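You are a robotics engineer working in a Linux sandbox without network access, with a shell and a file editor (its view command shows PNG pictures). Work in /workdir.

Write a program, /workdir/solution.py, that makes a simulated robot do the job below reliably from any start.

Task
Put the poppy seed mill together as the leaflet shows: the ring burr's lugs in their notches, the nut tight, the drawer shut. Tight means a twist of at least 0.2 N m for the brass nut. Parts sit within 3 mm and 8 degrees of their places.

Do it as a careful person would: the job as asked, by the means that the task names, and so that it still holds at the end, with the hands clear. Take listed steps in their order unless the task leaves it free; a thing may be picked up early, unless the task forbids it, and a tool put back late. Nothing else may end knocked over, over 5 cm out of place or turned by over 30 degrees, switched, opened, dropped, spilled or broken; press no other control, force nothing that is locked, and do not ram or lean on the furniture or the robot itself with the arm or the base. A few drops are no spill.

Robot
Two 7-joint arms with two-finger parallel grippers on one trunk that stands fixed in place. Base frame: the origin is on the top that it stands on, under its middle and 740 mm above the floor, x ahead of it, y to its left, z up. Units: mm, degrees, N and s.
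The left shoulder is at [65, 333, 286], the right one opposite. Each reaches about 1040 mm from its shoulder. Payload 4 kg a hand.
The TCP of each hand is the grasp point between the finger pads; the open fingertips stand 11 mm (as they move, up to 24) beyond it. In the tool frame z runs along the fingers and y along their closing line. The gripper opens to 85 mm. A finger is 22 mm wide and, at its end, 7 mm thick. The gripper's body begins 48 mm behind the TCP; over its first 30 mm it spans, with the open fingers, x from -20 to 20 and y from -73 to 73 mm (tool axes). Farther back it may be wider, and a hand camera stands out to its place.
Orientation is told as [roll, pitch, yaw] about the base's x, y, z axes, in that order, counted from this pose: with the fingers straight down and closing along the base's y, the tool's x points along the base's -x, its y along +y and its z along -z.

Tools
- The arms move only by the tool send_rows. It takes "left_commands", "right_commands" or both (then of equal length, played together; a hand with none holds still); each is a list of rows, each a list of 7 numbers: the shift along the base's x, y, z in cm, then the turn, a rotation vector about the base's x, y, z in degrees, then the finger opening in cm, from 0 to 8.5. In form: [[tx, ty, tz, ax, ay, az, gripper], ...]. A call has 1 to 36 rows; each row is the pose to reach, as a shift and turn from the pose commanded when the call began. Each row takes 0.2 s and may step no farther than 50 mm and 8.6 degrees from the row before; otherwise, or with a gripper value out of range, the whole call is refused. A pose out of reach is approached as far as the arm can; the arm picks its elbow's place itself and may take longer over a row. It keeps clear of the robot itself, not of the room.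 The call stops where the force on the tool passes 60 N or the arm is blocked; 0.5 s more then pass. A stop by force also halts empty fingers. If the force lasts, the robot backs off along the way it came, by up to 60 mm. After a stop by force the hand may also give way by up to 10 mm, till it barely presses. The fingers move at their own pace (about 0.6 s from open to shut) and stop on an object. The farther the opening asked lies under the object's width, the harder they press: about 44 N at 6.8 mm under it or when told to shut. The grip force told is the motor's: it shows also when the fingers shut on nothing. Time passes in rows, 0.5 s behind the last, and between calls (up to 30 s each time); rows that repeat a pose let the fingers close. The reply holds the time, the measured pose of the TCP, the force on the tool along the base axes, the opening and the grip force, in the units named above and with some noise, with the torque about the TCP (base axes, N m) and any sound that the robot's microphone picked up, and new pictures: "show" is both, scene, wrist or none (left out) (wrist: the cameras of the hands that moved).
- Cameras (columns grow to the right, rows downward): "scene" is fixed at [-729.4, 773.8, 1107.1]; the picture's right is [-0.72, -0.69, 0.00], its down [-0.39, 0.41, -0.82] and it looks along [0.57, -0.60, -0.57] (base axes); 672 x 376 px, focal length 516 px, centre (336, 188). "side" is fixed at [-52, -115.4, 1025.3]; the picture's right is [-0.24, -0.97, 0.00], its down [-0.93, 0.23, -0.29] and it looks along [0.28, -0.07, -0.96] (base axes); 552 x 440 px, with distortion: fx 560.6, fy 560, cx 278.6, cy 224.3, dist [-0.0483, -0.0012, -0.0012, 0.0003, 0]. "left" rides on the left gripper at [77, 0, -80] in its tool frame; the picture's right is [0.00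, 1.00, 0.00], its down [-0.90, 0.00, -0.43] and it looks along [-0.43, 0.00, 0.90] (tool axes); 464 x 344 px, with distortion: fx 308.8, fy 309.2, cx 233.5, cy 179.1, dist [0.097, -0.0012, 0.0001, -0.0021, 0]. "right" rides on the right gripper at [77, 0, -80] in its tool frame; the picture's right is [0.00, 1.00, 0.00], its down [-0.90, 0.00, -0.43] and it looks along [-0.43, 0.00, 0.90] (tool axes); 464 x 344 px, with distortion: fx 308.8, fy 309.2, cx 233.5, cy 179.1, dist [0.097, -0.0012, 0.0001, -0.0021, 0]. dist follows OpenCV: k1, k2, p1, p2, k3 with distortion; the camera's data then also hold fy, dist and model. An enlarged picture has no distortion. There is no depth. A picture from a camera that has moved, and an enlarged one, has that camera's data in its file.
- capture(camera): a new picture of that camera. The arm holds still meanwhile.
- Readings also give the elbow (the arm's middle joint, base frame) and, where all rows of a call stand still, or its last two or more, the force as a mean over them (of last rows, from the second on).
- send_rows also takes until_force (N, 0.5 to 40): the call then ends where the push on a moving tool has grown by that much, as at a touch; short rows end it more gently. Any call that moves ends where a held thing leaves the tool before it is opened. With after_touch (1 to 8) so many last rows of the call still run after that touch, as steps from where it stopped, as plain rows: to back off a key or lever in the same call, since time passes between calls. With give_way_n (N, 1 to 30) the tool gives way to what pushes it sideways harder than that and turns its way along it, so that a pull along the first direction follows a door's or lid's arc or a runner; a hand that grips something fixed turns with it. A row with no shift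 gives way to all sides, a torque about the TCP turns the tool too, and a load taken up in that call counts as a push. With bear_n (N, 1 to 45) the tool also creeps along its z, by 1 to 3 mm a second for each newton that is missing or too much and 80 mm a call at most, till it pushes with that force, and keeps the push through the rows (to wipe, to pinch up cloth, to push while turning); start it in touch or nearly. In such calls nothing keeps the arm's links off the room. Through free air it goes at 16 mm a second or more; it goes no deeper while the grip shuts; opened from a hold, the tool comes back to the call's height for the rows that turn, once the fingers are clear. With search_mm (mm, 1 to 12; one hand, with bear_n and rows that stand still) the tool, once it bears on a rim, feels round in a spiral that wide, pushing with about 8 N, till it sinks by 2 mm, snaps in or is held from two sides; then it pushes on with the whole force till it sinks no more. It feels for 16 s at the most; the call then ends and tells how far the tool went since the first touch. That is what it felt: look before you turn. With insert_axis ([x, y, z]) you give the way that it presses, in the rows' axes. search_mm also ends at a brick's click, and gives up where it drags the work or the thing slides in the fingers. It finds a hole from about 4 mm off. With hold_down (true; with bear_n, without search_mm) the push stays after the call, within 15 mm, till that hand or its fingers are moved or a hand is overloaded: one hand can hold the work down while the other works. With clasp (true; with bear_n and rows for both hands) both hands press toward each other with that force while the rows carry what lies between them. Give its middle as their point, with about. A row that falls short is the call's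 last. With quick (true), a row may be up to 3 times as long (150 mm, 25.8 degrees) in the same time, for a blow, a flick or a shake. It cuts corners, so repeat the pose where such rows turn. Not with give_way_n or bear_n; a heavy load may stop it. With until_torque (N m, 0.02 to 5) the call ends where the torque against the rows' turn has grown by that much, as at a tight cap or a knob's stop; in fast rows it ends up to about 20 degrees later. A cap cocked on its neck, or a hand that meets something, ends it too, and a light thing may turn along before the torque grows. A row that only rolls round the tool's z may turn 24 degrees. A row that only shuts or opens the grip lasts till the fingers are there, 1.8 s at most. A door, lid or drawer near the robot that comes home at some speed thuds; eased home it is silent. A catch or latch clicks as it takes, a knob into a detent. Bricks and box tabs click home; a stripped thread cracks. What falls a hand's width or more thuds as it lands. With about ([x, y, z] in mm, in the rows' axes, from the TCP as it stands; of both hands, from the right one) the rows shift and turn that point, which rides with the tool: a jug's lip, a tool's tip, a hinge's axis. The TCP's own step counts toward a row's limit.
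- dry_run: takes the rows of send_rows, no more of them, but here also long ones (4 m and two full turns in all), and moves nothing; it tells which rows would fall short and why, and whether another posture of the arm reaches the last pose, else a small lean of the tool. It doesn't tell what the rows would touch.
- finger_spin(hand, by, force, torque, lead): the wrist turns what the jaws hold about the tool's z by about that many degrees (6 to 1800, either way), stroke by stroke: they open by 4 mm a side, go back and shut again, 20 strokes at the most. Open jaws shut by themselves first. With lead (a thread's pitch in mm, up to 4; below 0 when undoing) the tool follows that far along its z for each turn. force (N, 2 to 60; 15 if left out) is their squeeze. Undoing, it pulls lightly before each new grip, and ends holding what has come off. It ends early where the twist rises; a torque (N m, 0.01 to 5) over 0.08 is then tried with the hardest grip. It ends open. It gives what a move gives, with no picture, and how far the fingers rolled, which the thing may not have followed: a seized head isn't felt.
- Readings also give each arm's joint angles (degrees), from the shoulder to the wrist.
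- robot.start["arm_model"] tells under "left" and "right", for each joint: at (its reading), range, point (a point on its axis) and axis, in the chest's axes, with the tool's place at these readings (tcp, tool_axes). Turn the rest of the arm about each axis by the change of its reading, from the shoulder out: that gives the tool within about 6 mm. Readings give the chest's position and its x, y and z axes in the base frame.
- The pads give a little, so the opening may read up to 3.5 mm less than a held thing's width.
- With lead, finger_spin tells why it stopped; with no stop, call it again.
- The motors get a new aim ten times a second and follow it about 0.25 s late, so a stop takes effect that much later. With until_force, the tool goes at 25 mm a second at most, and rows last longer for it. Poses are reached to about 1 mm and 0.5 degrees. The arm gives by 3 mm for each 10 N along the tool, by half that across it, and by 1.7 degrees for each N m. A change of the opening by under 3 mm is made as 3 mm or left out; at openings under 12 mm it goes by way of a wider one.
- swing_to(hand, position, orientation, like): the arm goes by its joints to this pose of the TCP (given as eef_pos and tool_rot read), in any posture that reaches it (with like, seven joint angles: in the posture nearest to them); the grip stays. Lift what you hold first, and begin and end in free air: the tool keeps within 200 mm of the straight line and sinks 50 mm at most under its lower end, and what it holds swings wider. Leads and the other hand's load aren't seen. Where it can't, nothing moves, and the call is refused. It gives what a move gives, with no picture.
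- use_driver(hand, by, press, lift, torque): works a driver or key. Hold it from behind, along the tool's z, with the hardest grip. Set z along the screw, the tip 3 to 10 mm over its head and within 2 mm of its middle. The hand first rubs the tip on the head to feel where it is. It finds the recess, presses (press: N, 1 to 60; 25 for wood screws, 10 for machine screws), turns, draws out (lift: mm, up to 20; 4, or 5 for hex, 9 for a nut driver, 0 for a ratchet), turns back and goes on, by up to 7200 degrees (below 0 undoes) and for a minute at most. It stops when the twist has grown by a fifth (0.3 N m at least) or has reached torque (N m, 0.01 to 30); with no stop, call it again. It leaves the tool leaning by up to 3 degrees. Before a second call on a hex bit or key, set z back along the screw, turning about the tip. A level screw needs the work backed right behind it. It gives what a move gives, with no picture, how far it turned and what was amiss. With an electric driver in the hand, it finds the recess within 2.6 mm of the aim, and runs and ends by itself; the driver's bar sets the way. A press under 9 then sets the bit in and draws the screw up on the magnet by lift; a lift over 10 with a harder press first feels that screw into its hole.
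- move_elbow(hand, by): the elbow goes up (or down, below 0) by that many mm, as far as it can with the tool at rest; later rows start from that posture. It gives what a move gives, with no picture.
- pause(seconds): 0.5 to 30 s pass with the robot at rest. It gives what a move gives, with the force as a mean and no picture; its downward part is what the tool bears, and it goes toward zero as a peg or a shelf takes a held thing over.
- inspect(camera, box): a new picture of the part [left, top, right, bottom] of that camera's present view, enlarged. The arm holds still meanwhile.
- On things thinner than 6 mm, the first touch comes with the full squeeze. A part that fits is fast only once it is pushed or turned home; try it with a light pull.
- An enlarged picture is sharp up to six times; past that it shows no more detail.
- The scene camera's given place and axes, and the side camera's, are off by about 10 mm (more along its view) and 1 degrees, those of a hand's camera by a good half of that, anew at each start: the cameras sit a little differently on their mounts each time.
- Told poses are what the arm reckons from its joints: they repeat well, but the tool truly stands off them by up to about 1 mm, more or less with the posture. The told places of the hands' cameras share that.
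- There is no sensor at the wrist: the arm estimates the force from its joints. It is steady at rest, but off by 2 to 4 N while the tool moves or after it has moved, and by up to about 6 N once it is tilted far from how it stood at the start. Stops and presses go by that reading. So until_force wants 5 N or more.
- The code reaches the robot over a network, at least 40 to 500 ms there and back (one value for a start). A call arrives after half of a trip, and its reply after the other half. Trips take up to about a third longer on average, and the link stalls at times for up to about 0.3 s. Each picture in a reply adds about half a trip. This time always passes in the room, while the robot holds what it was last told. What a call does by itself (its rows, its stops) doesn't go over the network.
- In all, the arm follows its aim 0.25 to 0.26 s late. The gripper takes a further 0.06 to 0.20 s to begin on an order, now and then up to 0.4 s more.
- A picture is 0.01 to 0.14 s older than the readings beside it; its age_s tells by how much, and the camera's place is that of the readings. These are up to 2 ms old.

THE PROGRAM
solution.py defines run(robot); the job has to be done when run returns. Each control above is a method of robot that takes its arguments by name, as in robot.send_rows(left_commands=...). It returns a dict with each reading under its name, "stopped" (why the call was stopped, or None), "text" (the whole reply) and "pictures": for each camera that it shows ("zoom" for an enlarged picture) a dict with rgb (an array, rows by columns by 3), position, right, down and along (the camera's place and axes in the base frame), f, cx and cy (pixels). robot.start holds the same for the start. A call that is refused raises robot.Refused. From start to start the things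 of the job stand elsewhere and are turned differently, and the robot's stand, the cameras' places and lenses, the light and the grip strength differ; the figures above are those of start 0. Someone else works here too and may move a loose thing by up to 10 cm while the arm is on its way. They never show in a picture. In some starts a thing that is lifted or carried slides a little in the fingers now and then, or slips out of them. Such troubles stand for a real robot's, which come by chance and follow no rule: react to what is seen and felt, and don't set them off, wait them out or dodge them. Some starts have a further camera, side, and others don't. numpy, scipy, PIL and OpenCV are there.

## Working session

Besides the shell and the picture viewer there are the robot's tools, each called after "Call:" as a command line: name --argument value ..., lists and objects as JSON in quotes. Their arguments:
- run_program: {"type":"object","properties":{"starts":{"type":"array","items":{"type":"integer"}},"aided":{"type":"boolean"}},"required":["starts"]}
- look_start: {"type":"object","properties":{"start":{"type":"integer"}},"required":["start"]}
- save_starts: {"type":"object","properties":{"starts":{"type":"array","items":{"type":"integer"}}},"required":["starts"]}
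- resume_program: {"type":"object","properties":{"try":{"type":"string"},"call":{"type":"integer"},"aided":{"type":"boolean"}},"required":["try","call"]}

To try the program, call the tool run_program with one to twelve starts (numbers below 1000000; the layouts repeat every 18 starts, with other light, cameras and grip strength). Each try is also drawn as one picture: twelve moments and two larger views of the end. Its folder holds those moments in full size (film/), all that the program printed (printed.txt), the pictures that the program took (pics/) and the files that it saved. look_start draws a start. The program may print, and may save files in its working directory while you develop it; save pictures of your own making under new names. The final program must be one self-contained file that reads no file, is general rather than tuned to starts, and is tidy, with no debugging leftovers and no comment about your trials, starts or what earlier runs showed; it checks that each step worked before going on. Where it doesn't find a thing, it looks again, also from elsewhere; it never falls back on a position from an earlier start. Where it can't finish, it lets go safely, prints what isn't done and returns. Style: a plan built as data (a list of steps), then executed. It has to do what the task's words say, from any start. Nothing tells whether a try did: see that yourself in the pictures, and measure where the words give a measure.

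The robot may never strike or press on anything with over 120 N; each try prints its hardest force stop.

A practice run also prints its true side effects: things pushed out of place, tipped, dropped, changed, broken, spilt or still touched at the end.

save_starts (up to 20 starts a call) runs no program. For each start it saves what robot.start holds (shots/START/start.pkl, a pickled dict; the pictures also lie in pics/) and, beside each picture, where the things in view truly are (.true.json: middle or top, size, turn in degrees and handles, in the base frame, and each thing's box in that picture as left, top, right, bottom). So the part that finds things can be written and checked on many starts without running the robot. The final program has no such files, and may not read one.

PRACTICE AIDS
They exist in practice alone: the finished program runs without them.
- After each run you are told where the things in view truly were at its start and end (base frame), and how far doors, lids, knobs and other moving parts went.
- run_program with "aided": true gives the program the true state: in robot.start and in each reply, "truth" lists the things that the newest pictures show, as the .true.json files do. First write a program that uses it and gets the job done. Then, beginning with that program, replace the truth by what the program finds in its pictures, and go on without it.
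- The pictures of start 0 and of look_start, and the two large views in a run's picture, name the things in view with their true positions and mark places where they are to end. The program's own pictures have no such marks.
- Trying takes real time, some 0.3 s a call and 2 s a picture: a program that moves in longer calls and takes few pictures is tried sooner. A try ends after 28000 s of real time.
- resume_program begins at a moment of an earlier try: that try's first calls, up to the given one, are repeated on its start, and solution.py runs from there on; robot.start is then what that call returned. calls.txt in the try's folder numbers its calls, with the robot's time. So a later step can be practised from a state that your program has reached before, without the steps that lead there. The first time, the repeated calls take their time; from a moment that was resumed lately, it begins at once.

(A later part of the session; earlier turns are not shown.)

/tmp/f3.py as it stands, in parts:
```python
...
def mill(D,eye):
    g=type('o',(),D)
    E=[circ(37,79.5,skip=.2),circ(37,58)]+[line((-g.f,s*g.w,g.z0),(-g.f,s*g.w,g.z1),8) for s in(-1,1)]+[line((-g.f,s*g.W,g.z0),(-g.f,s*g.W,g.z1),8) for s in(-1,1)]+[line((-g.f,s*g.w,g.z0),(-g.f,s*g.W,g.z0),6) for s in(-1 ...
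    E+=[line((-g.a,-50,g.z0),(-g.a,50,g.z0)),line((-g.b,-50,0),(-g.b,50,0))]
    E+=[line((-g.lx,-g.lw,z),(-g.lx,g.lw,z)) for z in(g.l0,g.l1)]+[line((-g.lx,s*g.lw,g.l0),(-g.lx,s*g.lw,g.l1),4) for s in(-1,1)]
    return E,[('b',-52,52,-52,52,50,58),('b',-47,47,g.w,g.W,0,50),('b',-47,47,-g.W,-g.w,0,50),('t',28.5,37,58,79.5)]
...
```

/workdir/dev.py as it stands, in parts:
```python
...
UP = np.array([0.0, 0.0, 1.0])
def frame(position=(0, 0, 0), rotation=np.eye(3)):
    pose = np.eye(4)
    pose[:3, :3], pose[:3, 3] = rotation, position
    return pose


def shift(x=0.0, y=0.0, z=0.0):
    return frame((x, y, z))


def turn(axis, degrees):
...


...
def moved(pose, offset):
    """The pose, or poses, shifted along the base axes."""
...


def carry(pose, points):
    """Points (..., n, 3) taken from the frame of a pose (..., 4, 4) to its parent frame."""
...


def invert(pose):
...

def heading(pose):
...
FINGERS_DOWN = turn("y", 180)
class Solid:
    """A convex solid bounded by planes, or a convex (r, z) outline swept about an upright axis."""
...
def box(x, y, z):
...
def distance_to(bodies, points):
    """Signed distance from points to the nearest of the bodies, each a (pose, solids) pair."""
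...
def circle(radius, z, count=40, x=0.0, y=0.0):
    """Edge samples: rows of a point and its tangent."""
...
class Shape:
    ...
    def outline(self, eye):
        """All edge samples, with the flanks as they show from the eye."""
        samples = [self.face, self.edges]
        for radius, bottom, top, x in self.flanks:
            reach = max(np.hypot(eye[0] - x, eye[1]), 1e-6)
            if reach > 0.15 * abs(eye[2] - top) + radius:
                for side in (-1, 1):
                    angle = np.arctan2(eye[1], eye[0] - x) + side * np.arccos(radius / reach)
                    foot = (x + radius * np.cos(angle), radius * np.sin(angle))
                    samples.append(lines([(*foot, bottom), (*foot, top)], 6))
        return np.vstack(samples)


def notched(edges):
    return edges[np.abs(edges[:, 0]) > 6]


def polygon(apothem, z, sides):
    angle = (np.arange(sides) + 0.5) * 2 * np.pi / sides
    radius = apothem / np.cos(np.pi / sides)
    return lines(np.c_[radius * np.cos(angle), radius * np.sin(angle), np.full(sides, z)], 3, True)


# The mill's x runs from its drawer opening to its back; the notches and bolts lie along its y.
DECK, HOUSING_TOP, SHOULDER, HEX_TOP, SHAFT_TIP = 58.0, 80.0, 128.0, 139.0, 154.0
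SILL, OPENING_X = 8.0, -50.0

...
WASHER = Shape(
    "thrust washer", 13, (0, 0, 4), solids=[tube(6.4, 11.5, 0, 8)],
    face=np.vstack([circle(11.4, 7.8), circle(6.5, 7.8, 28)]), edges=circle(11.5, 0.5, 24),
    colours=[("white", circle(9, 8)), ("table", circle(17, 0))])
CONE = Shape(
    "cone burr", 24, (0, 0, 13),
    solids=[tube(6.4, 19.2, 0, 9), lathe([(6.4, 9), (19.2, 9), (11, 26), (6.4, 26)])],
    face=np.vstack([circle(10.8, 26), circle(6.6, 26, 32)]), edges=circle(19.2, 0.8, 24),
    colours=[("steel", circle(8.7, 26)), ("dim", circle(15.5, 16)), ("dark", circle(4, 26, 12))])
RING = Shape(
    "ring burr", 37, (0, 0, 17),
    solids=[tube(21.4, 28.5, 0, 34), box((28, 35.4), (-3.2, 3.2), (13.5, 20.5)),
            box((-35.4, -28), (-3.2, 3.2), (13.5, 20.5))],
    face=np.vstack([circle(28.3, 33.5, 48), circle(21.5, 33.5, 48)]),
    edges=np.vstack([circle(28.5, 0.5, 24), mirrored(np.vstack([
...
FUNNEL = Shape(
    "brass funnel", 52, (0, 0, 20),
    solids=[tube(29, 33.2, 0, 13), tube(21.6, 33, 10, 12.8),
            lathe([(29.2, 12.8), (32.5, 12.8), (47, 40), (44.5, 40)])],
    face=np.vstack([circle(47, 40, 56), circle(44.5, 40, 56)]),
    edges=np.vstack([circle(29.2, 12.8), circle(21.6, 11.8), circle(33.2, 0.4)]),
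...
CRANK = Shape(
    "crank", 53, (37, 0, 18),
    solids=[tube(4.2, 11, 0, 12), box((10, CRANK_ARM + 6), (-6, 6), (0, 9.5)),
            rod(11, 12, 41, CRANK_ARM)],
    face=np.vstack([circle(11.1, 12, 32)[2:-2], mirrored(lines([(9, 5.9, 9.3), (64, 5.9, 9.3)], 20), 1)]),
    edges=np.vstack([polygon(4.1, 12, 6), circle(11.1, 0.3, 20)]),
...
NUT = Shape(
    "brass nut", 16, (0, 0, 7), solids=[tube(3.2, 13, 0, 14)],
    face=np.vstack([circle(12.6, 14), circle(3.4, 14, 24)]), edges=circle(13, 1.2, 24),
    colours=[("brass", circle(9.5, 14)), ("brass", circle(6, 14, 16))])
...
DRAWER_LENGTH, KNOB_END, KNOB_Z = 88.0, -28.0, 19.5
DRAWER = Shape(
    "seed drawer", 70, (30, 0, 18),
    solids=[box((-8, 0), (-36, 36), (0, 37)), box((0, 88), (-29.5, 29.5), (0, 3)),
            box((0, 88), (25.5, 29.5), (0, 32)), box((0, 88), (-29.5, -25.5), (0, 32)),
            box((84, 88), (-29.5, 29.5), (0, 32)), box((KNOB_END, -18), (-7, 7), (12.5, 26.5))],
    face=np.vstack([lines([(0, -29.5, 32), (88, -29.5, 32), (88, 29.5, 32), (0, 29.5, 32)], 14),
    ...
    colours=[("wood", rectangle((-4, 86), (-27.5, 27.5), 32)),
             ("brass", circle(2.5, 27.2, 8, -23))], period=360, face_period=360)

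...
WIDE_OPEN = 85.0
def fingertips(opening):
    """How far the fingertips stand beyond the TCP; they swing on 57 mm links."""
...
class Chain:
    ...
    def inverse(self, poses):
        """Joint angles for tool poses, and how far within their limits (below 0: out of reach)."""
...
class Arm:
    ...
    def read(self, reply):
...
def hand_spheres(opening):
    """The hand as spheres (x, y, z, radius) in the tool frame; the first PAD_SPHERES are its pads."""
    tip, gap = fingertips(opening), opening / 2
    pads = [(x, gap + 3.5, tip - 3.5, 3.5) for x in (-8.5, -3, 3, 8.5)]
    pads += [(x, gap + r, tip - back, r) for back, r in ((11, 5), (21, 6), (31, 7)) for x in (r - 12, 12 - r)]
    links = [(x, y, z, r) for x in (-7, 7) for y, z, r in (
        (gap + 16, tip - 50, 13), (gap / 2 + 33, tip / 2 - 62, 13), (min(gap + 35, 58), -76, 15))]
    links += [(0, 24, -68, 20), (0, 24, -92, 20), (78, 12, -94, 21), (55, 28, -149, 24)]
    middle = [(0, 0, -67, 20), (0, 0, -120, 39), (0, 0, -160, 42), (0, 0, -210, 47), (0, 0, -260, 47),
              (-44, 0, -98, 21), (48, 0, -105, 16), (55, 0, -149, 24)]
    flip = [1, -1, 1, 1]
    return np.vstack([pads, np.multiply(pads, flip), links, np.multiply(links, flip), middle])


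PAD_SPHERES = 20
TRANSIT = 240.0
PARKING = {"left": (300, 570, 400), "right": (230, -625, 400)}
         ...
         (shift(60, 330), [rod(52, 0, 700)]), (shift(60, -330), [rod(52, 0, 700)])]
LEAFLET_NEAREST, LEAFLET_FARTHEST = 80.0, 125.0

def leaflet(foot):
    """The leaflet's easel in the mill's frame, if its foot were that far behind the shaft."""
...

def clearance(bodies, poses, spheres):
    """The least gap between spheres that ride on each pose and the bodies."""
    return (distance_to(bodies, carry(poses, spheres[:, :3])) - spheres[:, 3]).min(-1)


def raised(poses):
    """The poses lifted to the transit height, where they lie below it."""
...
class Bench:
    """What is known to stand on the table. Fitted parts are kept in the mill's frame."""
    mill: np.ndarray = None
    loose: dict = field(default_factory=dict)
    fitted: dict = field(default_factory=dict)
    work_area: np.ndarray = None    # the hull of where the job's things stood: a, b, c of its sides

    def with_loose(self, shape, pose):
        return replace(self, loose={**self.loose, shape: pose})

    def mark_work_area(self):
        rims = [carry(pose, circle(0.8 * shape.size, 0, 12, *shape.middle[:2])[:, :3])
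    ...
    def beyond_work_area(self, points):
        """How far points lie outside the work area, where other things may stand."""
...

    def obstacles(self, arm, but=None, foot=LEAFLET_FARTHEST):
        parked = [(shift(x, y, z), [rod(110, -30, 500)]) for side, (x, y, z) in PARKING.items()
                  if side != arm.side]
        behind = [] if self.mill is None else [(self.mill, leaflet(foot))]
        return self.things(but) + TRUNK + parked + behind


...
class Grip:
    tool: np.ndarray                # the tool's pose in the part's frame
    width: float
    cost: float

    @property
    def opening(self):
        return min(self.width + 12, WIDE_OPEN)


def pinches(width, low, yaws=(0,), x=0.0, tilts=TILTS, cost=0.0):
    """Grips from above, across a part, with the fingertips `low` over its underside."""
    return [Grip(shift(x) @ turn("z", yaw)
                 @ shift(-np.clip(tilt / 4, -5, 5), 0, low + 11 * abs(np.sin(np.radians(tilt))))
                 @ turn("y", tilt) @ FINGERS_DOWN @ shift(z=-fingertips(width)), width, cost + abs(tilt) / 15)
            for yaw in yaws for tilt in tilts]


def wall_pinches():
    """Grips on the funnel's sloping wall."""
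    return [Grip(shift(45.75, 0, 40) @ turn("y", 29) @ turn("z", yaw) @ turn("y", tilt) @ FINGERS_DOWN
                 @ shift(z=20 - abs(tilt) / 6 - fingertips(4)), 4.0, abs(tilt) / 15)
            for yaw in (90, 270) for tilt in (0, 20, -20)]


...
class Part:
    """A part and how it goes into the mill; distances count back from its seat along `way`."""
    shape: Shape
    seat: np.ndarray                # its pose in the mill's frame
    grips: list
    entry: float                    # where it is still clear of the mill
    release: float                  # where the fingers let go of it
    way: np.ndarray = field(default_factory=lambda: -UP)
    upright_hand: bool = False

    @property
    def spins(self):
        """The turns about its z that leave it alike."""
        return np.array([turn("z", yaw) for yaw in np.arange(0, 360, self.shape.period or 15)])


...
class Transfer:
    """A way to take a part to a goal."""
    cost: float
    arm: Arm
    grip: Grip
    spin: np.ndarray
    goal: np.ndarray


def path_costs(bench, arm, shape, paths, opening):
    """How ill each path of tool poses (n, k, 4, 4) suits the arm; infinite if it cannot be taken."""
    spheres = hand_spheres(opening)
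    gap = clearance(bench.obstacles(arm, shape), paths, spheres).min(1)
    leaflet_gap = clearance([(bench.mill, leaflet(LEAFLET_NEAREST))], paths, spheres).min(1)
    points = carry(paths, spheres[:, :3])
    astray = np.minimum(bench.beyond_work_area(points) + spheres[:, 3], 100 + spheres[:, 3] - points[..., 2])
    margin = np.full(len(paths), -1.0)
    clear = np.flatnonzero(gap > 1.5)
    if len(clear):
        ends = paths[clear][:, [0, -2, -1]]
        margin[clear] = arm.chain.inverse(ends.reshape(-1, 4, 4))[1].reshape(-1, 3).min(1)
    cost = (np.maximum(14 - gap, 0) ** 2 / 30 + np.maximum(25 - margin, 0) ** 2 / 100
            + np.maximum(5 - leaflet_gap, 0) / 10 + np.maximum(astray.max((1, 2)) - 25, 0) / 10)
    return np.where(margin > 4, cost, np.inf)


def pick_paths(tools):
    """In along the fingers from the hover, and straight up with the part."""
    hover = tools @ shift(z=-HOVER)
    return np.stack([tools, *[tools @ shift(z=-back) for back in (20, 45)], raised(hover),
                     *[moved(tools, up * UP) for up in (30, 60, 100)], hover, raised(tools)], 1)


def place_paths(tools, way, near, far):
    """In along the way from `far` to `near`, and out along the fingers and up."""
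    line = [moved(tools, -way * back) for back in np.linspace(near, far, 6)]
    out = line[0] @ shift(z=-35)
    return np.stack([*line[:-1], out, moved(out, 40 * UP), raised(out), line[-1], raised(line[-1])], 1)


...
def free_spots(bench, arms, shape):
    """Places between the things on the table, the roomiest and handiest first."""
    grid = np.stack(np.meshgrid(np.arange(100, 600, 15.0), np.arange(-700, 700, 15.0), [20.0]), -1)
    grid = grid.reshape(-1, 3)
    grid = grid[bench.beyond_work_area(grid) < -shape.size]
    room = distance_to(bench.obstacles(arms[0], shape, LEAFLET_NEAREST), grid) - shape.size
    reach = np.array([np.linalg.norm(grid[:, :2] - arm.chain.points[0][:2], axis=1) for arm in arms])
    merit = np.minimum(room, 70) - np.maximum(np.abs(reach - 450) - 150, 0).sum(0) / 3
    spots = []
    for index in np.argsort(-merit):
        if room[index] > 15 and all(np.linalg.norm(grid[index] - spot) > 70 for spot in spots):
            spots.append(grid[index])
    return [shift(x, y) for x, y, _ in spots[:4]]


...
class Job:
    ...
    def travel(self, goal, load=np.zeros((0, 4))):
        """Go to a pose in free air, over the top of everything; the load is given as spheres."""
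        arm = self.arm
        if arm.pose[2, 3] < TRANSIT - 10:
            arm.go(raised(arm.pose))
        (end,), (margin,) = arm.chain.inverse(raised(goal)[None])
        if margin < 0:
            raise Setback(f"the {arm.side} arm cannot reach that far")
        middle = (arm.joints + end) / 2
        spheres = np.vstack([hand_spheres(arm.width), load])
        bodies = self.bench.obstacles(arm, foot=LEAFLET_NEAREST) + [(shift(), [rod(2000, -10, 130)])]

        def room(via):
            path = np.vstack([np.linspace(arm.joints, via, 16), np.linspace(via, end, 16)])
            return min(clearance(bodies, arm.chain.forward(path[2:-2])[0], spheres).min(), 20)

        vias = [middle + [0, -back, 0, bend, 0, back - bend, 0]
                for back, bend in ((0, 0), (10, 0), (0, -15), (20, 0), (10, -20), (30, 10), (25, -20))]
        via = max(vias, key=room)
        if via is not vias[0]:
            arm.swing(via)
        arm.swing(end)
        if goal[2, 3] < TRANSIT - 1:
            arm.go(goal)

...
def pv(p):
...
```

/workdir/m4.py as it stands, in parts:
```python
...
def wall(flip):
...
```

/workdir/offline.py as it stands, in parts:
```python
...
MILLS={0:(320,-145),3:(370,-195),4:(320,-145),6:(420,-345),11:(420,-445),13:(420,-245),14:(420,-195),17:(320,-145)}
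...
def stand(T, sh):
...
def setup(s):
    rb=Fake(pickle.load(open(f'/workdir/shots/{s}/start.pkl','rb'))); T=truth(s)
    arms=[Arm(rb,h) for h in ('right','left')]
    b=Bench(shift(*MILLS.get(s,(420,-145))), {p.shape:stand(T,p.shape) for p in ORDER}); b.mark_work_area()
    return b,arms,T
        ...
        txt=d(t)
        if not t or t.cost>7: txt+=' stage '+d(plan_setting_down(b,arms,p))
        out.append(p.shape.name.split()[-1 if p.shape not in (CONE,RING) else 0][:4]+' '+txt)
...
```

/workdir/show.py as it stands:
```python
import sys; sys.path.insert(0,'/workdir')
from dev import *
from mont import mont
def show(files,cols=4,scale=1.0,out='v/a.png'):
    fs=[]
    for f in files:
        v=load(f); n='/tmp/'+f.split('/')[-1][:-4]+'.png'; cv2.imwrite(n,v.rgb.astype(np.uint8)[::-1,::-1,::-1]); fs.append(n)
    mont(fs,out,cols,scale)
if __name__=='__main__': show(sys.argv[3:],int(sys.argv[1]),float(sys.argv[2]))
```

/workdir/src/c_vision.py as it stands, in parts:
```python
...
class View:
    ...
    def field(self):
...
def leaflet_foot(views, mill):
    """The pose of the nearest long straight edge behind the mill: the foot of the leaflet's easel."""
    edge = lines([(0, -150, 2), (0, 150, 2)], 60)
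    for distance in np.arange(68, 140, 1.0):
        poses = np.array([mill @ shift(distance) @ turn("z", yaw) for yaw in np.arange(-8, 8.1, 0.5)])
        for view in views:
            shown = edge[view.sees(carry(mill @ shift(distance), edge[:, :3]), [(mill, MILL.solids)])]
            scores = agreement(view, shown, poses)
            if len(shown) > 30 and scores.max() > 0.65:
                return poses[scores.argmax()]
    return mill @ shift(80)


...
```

```bash
cd /workdir && python3 - <<'EOF'
import re
def sub(path, old, new, n=1):
    s=open(path).read(); assert s.count(old)>=1, (path, old); open(path,'w').write(s.replace(old,new) if n==0 else s.replace(old,new,n))
sub('src/b_shapes.py','box((KNOB_END, -18), (-7, 7), (12.5, 26.5))],','box((KNOB_END, -19), (-7.5, 7.5), (12, 27))],')
sub('src/b_shapes.py','("brass", circle(2.5, 27.2, 8, -23))]','("brass", circle(2.5, 28, 8, -23.5))]')
sub('src/b_shapes.py','''        return np.vstack(samples)
''','''        return np.vstack(samples)

    @property
    def spins(self):
        """The turns about its z that leave it alike."""
        return np.array([turn("z", yaw) for yaw in np.arange(0, 360, self.period or 15)])

    def centre(self, pose):
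        return carry(pose, np.array([self.middle]))[0]

    def turned_like(self, pose, model):
        """The pose that looks the same as this one and is turned most like the model."""
        yaw = heading(invert(pose) @ model)
        return pose @ turn("z", self.period * round(yaw / self.period) if self.period else yaw)
''')
sub('src/c_vision.py','''"""The pose of the nearest long straight edge behind the mill: the foot of the leaflet's easel."""''','''"""The foot of the leaflet's easel in the mill's frame: the nearest long edge behind the mill."""''')
sub('src/c_vision.py','''                return poses[scores.argmax()]
    return mill @ shift(80)''','''                return invert(mill) @ poses[scores.argmax()]
    return None''')
s=open('src/e_world.py').read()
a=s.index('LEAFLET_NEAREST, '); b=s.index('def clearance')
s=s[:a]+'''EASEL = [Solid([(-0.82, 0, 0.57), UP, (-1, 0, 0), (0, 1, 0), (0, -1, 0)], [4, 270, 4, 250, 250])]


'''+s[b:]
s=s.replace('''"""What is known to stand on the table. Fitted parts are kept in the mill's frame."""
    mill: np.ndarray = None
''','''"""What is known to stand on the table. The easel and fitted parts are in the mill's frame."""
    mill: np.ndarray = None
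    easel: np.ndarray = field(default_factory=lambda: shift(78))
''').replace("def obstacles(self, arm, but=None, foot=LEAFLET_FARTHEST):","def obstacles(self, arm, but=None):").replace("[(self.mill, leaflet(foot))]","[(self.mill @ self.easel, EASEL)]")
s=s.replace("PAD_SPHERES = 20\n","").replace("; the first PAD_SPHERES are its pads","")
open('src/e_world.py','w').write(s)
EOF
cat > src/f_planner.py <<'EOF'


# ---------------------------------------------------------------------------- choosing a grasp

HOVER = 75.0
TILTS = (0, 12, -12, 25, -25)
AWKWARD = 9.0                       # above this cost a part is first moved to a handier place


@dataclass(eq=False)
class Grip:
    tool: np.ndarray                # the tool's pose in the part's frame
    width: float
    cost: float
    slack: float = 12.0             # how much wider the fingers come in

    @property
    def opening(self):
        return min(self.width + self.slack, WIDE_OPEN)


def pinches(width, low, yaws=(0,), x=0.0, cost=0.0):
    """Grips from above, across a part, with the fingertips `low` over its underside."""
    return [Grip(shift(x) @ turn("z", yaw)
                 @ shift(-np.clip(tilt / 4, -5, 5), 0, low + 11 * abs(np.sin(np.radians(tilt))))
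                 @ turn("y", tilt) @ FINGERS_DOWN @ shift(z=-fingertips(width)), width, cost + abs(tilt) / 12)
            for yaw in yaws for tilt in TILTS]


def wall_pinches():
    """Grips on the funnel's sloping wall."""
    return [Grip(shift(45.75, 0, 40) @ turn("y", 29) @ turn("z", yaw) @ turn("y", tilt) @ FINGERS_DOWN
                 @ shift(z=20 - abs(tilt) / 6 - fingertips(4)), 4.0, abs(tilt) / 12)
            for yaw in (90, 270) for tilt in (0, 20, -20)]


def knob_pinches():
    """Grips on the drawer's knob, the hand leaning back from the drawer and its camera over it."""
    return [Grip(shift(KNOB_END + 2, 0, KNOB_Z) @ turn("x", roll) @ turn("y", -tilt) @ turn("z", 180)
                 @ FINGERS_DOWN @ shift(z=7.5 - abs(roll) / 11 - fingertips(18)), 18.0, abs(roll) / 12, 9.0)
            for roll in (0, 12, -12, 24, -24, 33, -33) for tilt in (21, 26, 32)]


@dataclass(eq=False)
class Part:
    """A part and how it goes into the mill; distances count back from its seat along `way`."""
    shape: Shape
    seat: np.ndarray                # its pose in the mill's frame
    grips: list
    entry: float                    # where it is still well clear of the mill
    mouth: float                    # just before its close fit begins
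    release: float                  # where the fingers let go of it; 0 if they press it home
    way: np.ndarray = field(default_factory=lambda: -UP)
    carrying_grips: list = field(default_factory=list)   # further grips, only for moving it about


@dataclass(eq=False)
class Transfer:
    """A way to take a part to a goal."""
    cost: float
    arm: Arm
    grip: Grip
    spin: np.ndarray
    goal: np.ndarray


def path_costs(bench, arm, shape, paths, opening, wanted_gap):
    """How ill each path of tool poses (n, k, 4, 4) suits the arm; infinite if it cannot be taken."""
    spheres = hand_spheres(opening)
    gap = clearance(bench.obstacles(arm, shape), paths, spheres).min(1)
    points = carry(paths, spheres[:, :3])
    astray = np.minimum(bench.beyond_work_area(points), 100 - points[..., 2]) + spheres[:, 3]
    margin = np.full(len(paths), -1.0)
    clear = np.flatnonzero(gap > 1.5)
    if len(clear):
        ends = paths[clear][:, [0, -2, -1]]
        margin[clear] = arm.chain.inverse(ends.reshape(-1, 4, 4))[1].reshape(-1, 3).min(1)
    cost = (6 * np.maximum(1 - gap / wanted_gap, 0) ** 2 + np.maximum(25 - margin, 0) ** 2 / 100
            + np.maximum(astray.max((1, 2)) - 25, 0) / 10)
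    return np.where(margin > 4, cost, np.inf)


def pick_paths(tools):
    """In along the fingers from the hover, and straight up with the part."""
    hover = tools @ shift(z=-HOVER)
    return np.stack([tools, *[tools @ shift(z=-back) for back in (20, 45)], raised(hover),
                     *[moved(tools, up * UP) for up in (30, 60, 100)], hover, raised(tools)], 1)


def place_paths(tools, way, near, far):
    """In along the way from `far` to `near`, and out along the fingers and up."""
    line = [moved(tools, -way * back) for back in np.linspace(near, far, 6)]
    out = line[0] @ shift(z=-35)
    return np.stack([*line[:-1], out, moved(out, 40 * UP), raised(out), line[-1], raised(line[-1])], 1)


def best_transfer(bench, arms, shape, grips, goals, way, near, far, shunned=()):
    """The cheapest way for one of the arms to take a part to one of the goal poses.

    Shunned are the tool poses of grasps that did not work.
    """
    pose, spins, best = bench.loose[shape], shape.spins, None
    for arm in arms:
        for width in {grip.width for grip in grips}:
            alike = [grip for grip in grips if grip.width == width]
            tools = np.array([grip.tool for grip in alike])[:, None]
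            picks, places = (pose @ spins @ tools).reshape(-1, 4, 4), (goals @ tools).reshape(-1, 4, 4)
            taking = path_costs(bench, arm, shape, pick_paths(picks), alike[0].opening, 14)
            for failed in shunned:
                taking += 2 * np.exp(-(np.linalg.norm((picks - failed)[:, :3, :3], axis=(1, 2)) / 0.7) ** 2)
            leaving = path_costs(bench, arm, shape, place_paths(places, way, near, far), width + 8, 4)
            for grip, take, leave in zip(alike, taking.reshape(len(alike), -1), leaving.reshape(len(alike), -1)):
                cost = grip.cost + take.min() + leave.min() + (0 if arm is arms[0] else 0.5)
                if cost < (best.cost if best else np.inf):
                    best = Transfer(cost, arm, grip, spins[take.argmin()], goals[leave.argmin()])
    return best


def plan_fitting(bench, arms, part, shunned=()):
    return best_transfer(bench, arms, part.shape, part.grips, bench.mill @ part.seat @ part.shape.spins,
                         part.way, part.release, part.entry, shunned)


def free_spots(bench, arms, shape):
    """Places between the things on the table, the roomiest and handiest first."""
    grid = np.stack(np.meshgrid(np.arange(100, 600, 15.0), np.arange(-700, 700, 15.0), [20.0]), -1)
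    grid = grid.reshape(-1, 3)
    grid = grid[bench.beyond_work_area(grid) < -shape.size]
    room = distance_to(bench.obstacles(arms[0], shape), grid) - shape.size
    reach = np.array([np.linalg.norm(grid[:, :2] - arm.chain.points[0][:2], axis=1) for arm in arms])
    merit = np.minimum(room, 70) - np.maximum(np.abs(reach - 450) - 150, 0).sum(0) / 3
    spots = []
    for index in np.argsort(-merit):
        if room[index] > 15 and all(np.linalg.norm(grid[index] - spot) > 70 for spot in spots):
            spots.append(grid[index])
    return [shift(x, y) for x, y, _ in spots[:4]]


def plan_setting_down(bench, arms, part, shunned=()):
    """A way to move the part to where it can be grasped well for fitting; the cost is that of both."""
    shape, best = part.shape, None
    for spot in free_spots(bench, arms, shape):
        for yaw in np.arange(0, shape.period, 45) if shape.period else [0]:
            goal = spot @ turn("z", yaw) @ shift(-shape.middle[0])
            second = plan_fitting(bench.with_loose(shape, goal), arms, part)
            first = second and best_transfer(bench, arms, shape, part.grips + part.carrying_grips,
                                             goal @ shape.spins, -UP, 0, 45, shunned)
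            if first and first.cost + second.cost < (best.cost if best else np.inf):
                best = replace(first, cost=first.cost + second.cost)
        if best and best.cost < AWKWARD:
            break
    return best
EOF
cat > src/i_plan.py <<'EOF'


# -------------------------------------------------------------------------------------- the plan

def on_shaft(shape, z, yaw, grips, close_fit, release):
    """A part that goes down the shaft to the height z; its close fit begins at `close_fit`."""
    return Part(shape, shift(z=z) @ turn("z", yaw), grips, SHAFT_TIP + 10 - z, close_fit + 4 - z, release)


WASHER_PART = on_shaft(WASHER, DECK, 0, pinches(23, 1.5), SHOULDER, 29)
CONE_PART = on_shaft(CONE, DECK + 8, 0, pinches(38, 1.5), SHOULDER, 22)
RING_PART = on_shaft(RING, DECK, 90, pinches(57, 26, range(0, 180, 15)), HOUSING_TOP, 6)
FUNNEL_PART = on_shaft(FUNNEL, DECK + 24, 0, wall_pinches(), DECK + 36, 0)
CRANK_PART = on_shaft(CRANK, SHOULDER, -90,
                      pinches(22, 2, (0, 180)) + pinches(22, 2, (-30, 30, 150, 210), cost=1.5), HEX_TOP, 0)
NUT_PART = on_shaft(NUT, THREAD_START, 0, pinches(26, 2), SHAFT_TIP, 0)
DRAWER_PART = Part(DRAWER, shift(OPENING_X, 0, SILL + 2.5), knob_pinches(), DRAWER_LENGTH + 14,
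                   DRAWER_LENGTH + 5, 0, np.array([1.0, 0, 0]),
                   pinches(59, 15, (0, 180), 30))
ORDER = [WASHER_PART, CONE_PART, RING_PART, FUNNEL_PART, CRANK_PART, NUT_PART, DRAWER_PART]
EOF
rm src/h_plan.py
sed -i 's/^SILL, OPENING_X = 8.0, -50.0/THREAD_START, CRANK_TOP = 146.0, 140.0\nSILL, OPENING_X = 8.0, -50.0/' src/b_shapes.py
sed -i 's/, foot=LEAFLET_NEAREST//' src/g_job.py
python3 - <<'EOF'
s=open('/workdir/offline.py').read()
s=s.replace("b=Bench(shift(*MILLS.get(s,(420,-145))), {p.shape:stand(T,p.shape) for p in ORDER}); b.mark_work_area()",
"b=Bench(shift(*MILLS.get(s,(420,-145))), loose={p.shape:stand(T,p.shape) for p in ORDER}); b.mark_work_area()\n    l=T['leaflet']; b.easel=invert(b.mill)@shift(*l['centre'][:2])@turn('z',(l['yaw']+45)%90-45)@shift(-100)")
s=s.replace("t.cost>7","t.cost>AWKWARD")
open('/workdir/offline.py','w').write(s)
EOF
./build.sh dev_util.py && cp solution.py dev.py
export OMP_NUM_THREADS=1; (python3 offline.py b 0 1 2 3 4 5 6 7 8 > /tmp/o1.txt 2>&1 & python3 offline.py b 9 10 11 12 13 14 15 16 17 > /tmp/o2.txt 2>&1; wait); cat /tmp/o1.txt /tmp/o2.txt
```

```text
0 wash l2.1/12 | cone l0.8/0 | ring l1.3/0 | funn r0.0/29 | cran l2.0/0 | nut l0.5/0 | draw r6.6/31 5s
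1 wash l2.6/25 | cone r1.2/12 | ring l1.3/0 | funn r0.0/29 | cran l0.5/0 | nut r6.7/25 | draw l0.6/21 5s
2 wash l0.6/0 | cone l0.5/0 | ring l1.3/0 | funn r0.0/29 | cran r0.6/0 | nut r0.0/0 | draw l0.8/21 5s
3 wash l2.6/25 | cone r0.7/0 | ring r0.9/0 | funn r0.0/29 | cran l0.5/0 | nut l1.1/0 | draw r10.2/38 stage r0.9/0 7s
4 wash l0.5/0 | cone l0.5/0 | ring l1.5/12 | funn r0.0/29 | cran l0.5/0 | nut l1.5/12 | draw NONE stage r0.6/0 7s
5 wash l0.5/0 | cone l1.5/12 | ring l1.3/0 | funn r0.0/29 | cran r0.6/0 | nut NONE stage NONE | draw r4.3/38 12s
6 wash r2.7/25 | cone r1.3/0 | ring r1.3/12 | funn r0.0/29 | cran l4.6/25 | nut l5.6/25 | draw NONE stage r8.8/25 10s
7 wash l0.5/0 | cone l0.5/0 | ring r1.1/0 | funn r0.0/29 | cran l0.5/0 | nut l0.6/0 | draw l1.1/21 4s
8 wash r0.6/0 | cone l0.5/0 | ring l1.9/12 | funn r0.1/29 | cran r0.0/0 | nut l1.5/12 | draw l0.8/21 5s
9 wash l1.5/12 | cone l1.5/12 | ring r0.8/0 | funn r0.1/29 | cran l0.5/0 | nut l1.0/0 | draw l6.6/28 5s
10 wash l0.6/0 | cone l1.5/12 | ring l1.3/0 | funn r0.0/29 | cran r7.7/25 | nut l1.5/12 | draw l0.7/21 5s
11 wash r2.8/12 | cone r1.8/12 | ring r0.8/0 | funn r0.0/29 | cran r1.1/12 | nut r4.6/25 | draw r11.3/41 stage l6.3/0 6s
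12 wash l0.5/0 | cone l0.5/0 | ring r1.0/12 | funn r0.0/29 | cran l0.5/0 | nut r0.0/0 | draw l1.6/24 5s
13 wash r1.2/0 | cone r1.2/0 | ring r1.2/12 | funn r0.0/29 | cran l2.2/0 | nut r0.0/0 | draw l0.5/21 5s
14 wash r0.0/0 | cone r0.9/0 | ring l1.5/12 | funn r0.0/29 | cran l0.5/0 | nut l0.5/0 | draw l4.3/38 4s
15 wash r0.0/0 | cone l1.5/12 | ring r0.8/0 | funn r0.0/29 | cran l0.5/0 | nut l1.5/12 | draw r4.5/31 5s
16 wash r1.7/0 | cone l0.5/0 | ring l1.5/12 | funn r0.0/29 | cran l5.7/25 | nut r1.3/0 | draw l2.8/31 5s
17 wash l0.5/0 | cone l0.5/0 | ring l1.5/12 | funn r0.0/29 | cran l6.8/25 | nut l1.7/12 | draw r5.1/38 5s
```

```bash
cd /workdir && cat > /tmp/a.py <<'EOF'
import sys; sys.path.insert(0,'/workdir')
from offline import *
for s in range(18):
    b,arms,T=setup(s)
    print(s, 'easel', np.round(pv(b.easel),0)[[0,1,5]], ' '.join('%s(%.0f,%.0f)'%(sh.name.split()[-1 if sh not in (CONE,RING) else 0][:4],*(invert(b.mill)@p)[:2,3]) for sh,p in b.loose.items()))
EOF
python3 /tmp/a.py; ls runs/022_start5; python3 show.py 2 0.8 runs/022_start5/00_*.pkl runs/022_start5/01_*.pkl
```

```text
0 easel [117.  11.   0.] wash(59,-190) cone(-40,-93) ring(-127,-2) funn(-68,215) cran(-142,-162) nut(-99,86) draw(-198,216)
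1 easel [114. -34.   0.] wash(-97,-221) cone(-67,-167) ring(-149,-20) funn(28,223) cran(-242,10) nut(-8,-104) draw(-187,120)
2 easel [111.  34.  -1.] wash(-139,-148) cone(-105,1) ring(-243,-40) funn(-6,188) cran(6,-176) nut(-122,91) draw(-257,107)
3 easel [111. -31.   2.] wash(-210,-206) cone(11,-226) ring(55,-143) funn(18,177) cran(-176,-40) nut(-156,-131) draw(-171,197)
4 easel [112. -16.  -1.] wash(-115,-150) cone(-106,-86) ring(25,-144) funn(-4,168) cran(-266,-0) nut(-127,-198) draw(-207,164)
5 easel [110.  78.  -1.] wash(-59,-70) cone(-138,-199) ring(-245,-165) funn(-104,228) cran(54,-133) nut(75,-32) draw(-269,110)
6 easel [82. 46. -3.] wash(-185,-179) cone(-64,-89) ring(-104,-190) funn(-87,173) cran(-192,67) nut(-69,20) draw(-272,-98)
7 easel [105.  22.  -1.] wash(-197,-60) cone(-109,-70) ring(-19,-161) funn(-28,211) cran(-181,-106) nut(-278,-66) draw(-193,134)
8 easel [117.  15.   1.] wash(4,-159) cone(-113,-111) ring(-256,-152) funn(-21,158) cran(-100,100) nut(-107,-176) draw(-207,-43)
9 easel [117. -20.   1.] wash(-191,-191) cone(-254,-150) ring(0,-159) funn(34,164) cran(-129,-139) nut(-276,28) draw(-100,68)
10 easel [96. 11.  7.] wash(-309,-75) cone(-61,-194) ring(-109,-73) funn(-248,206) cran(-81,18) nut(-261,-135) draw(-123,180)
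11 easel [114. 610.   0.] wash(-296,-160) cone(-77,90) ring(-162,-196) funn(-3,201) cran(-159,-108) nut(-125,21) draw(-203,178)
12 easel [106.   4.   3.] wash(-69,-64) cone(-153,69) ring(31,-172) funn(8,123) cran(-117,-91) nut(-102,109) draw(-238,198)
13 easel [114.  15.  -1.] wash(41,92) cone(60,-224) ring(-77,-114) funn(30,188) cran(-288,68) nut(65,-135) draw(-93,66)
14 easel [118.   2.   0.] wash(-104,176) cone(63,-145) ring(-214,-129) funn(15,225) cran(-146,-29) nut(-103,74) draw(-221,140)
15 easel [ 90. -37.   1.] wash(41,118) cone(-188,-202) ring(30,-165) funn(-78,222) cran(-213,-124) nut(-49,-117) draw(-255,102)
16 easel [ 92. -19.   1.] wash(-74,65) cone(-202,-20) ring(-195,-175) funn(-52,162) cran(-81,19) nut(-40,-167) draw(-233,139)
17 easel [115. -13.   2.] wash(-123,-54) cone(-217,-4) ring(22,-136) funn(-60,152) cran(-79,-1) nut(-87,-207) draw(-202,189)
00_left_look_round.pkl
01_right_look_round.pkl
02_right_look.pkl
03_right_look.pkl
04_right_look.pkl
05_right_look.pkl
06_right_look.pkl
07_left_look.pkl
08_left_look.pkl
09_left_look.pkl
10_left_look.pkl
11_left_look.pkl
calls.txt
film
film.png
pics
printed.txt
solution.py
```

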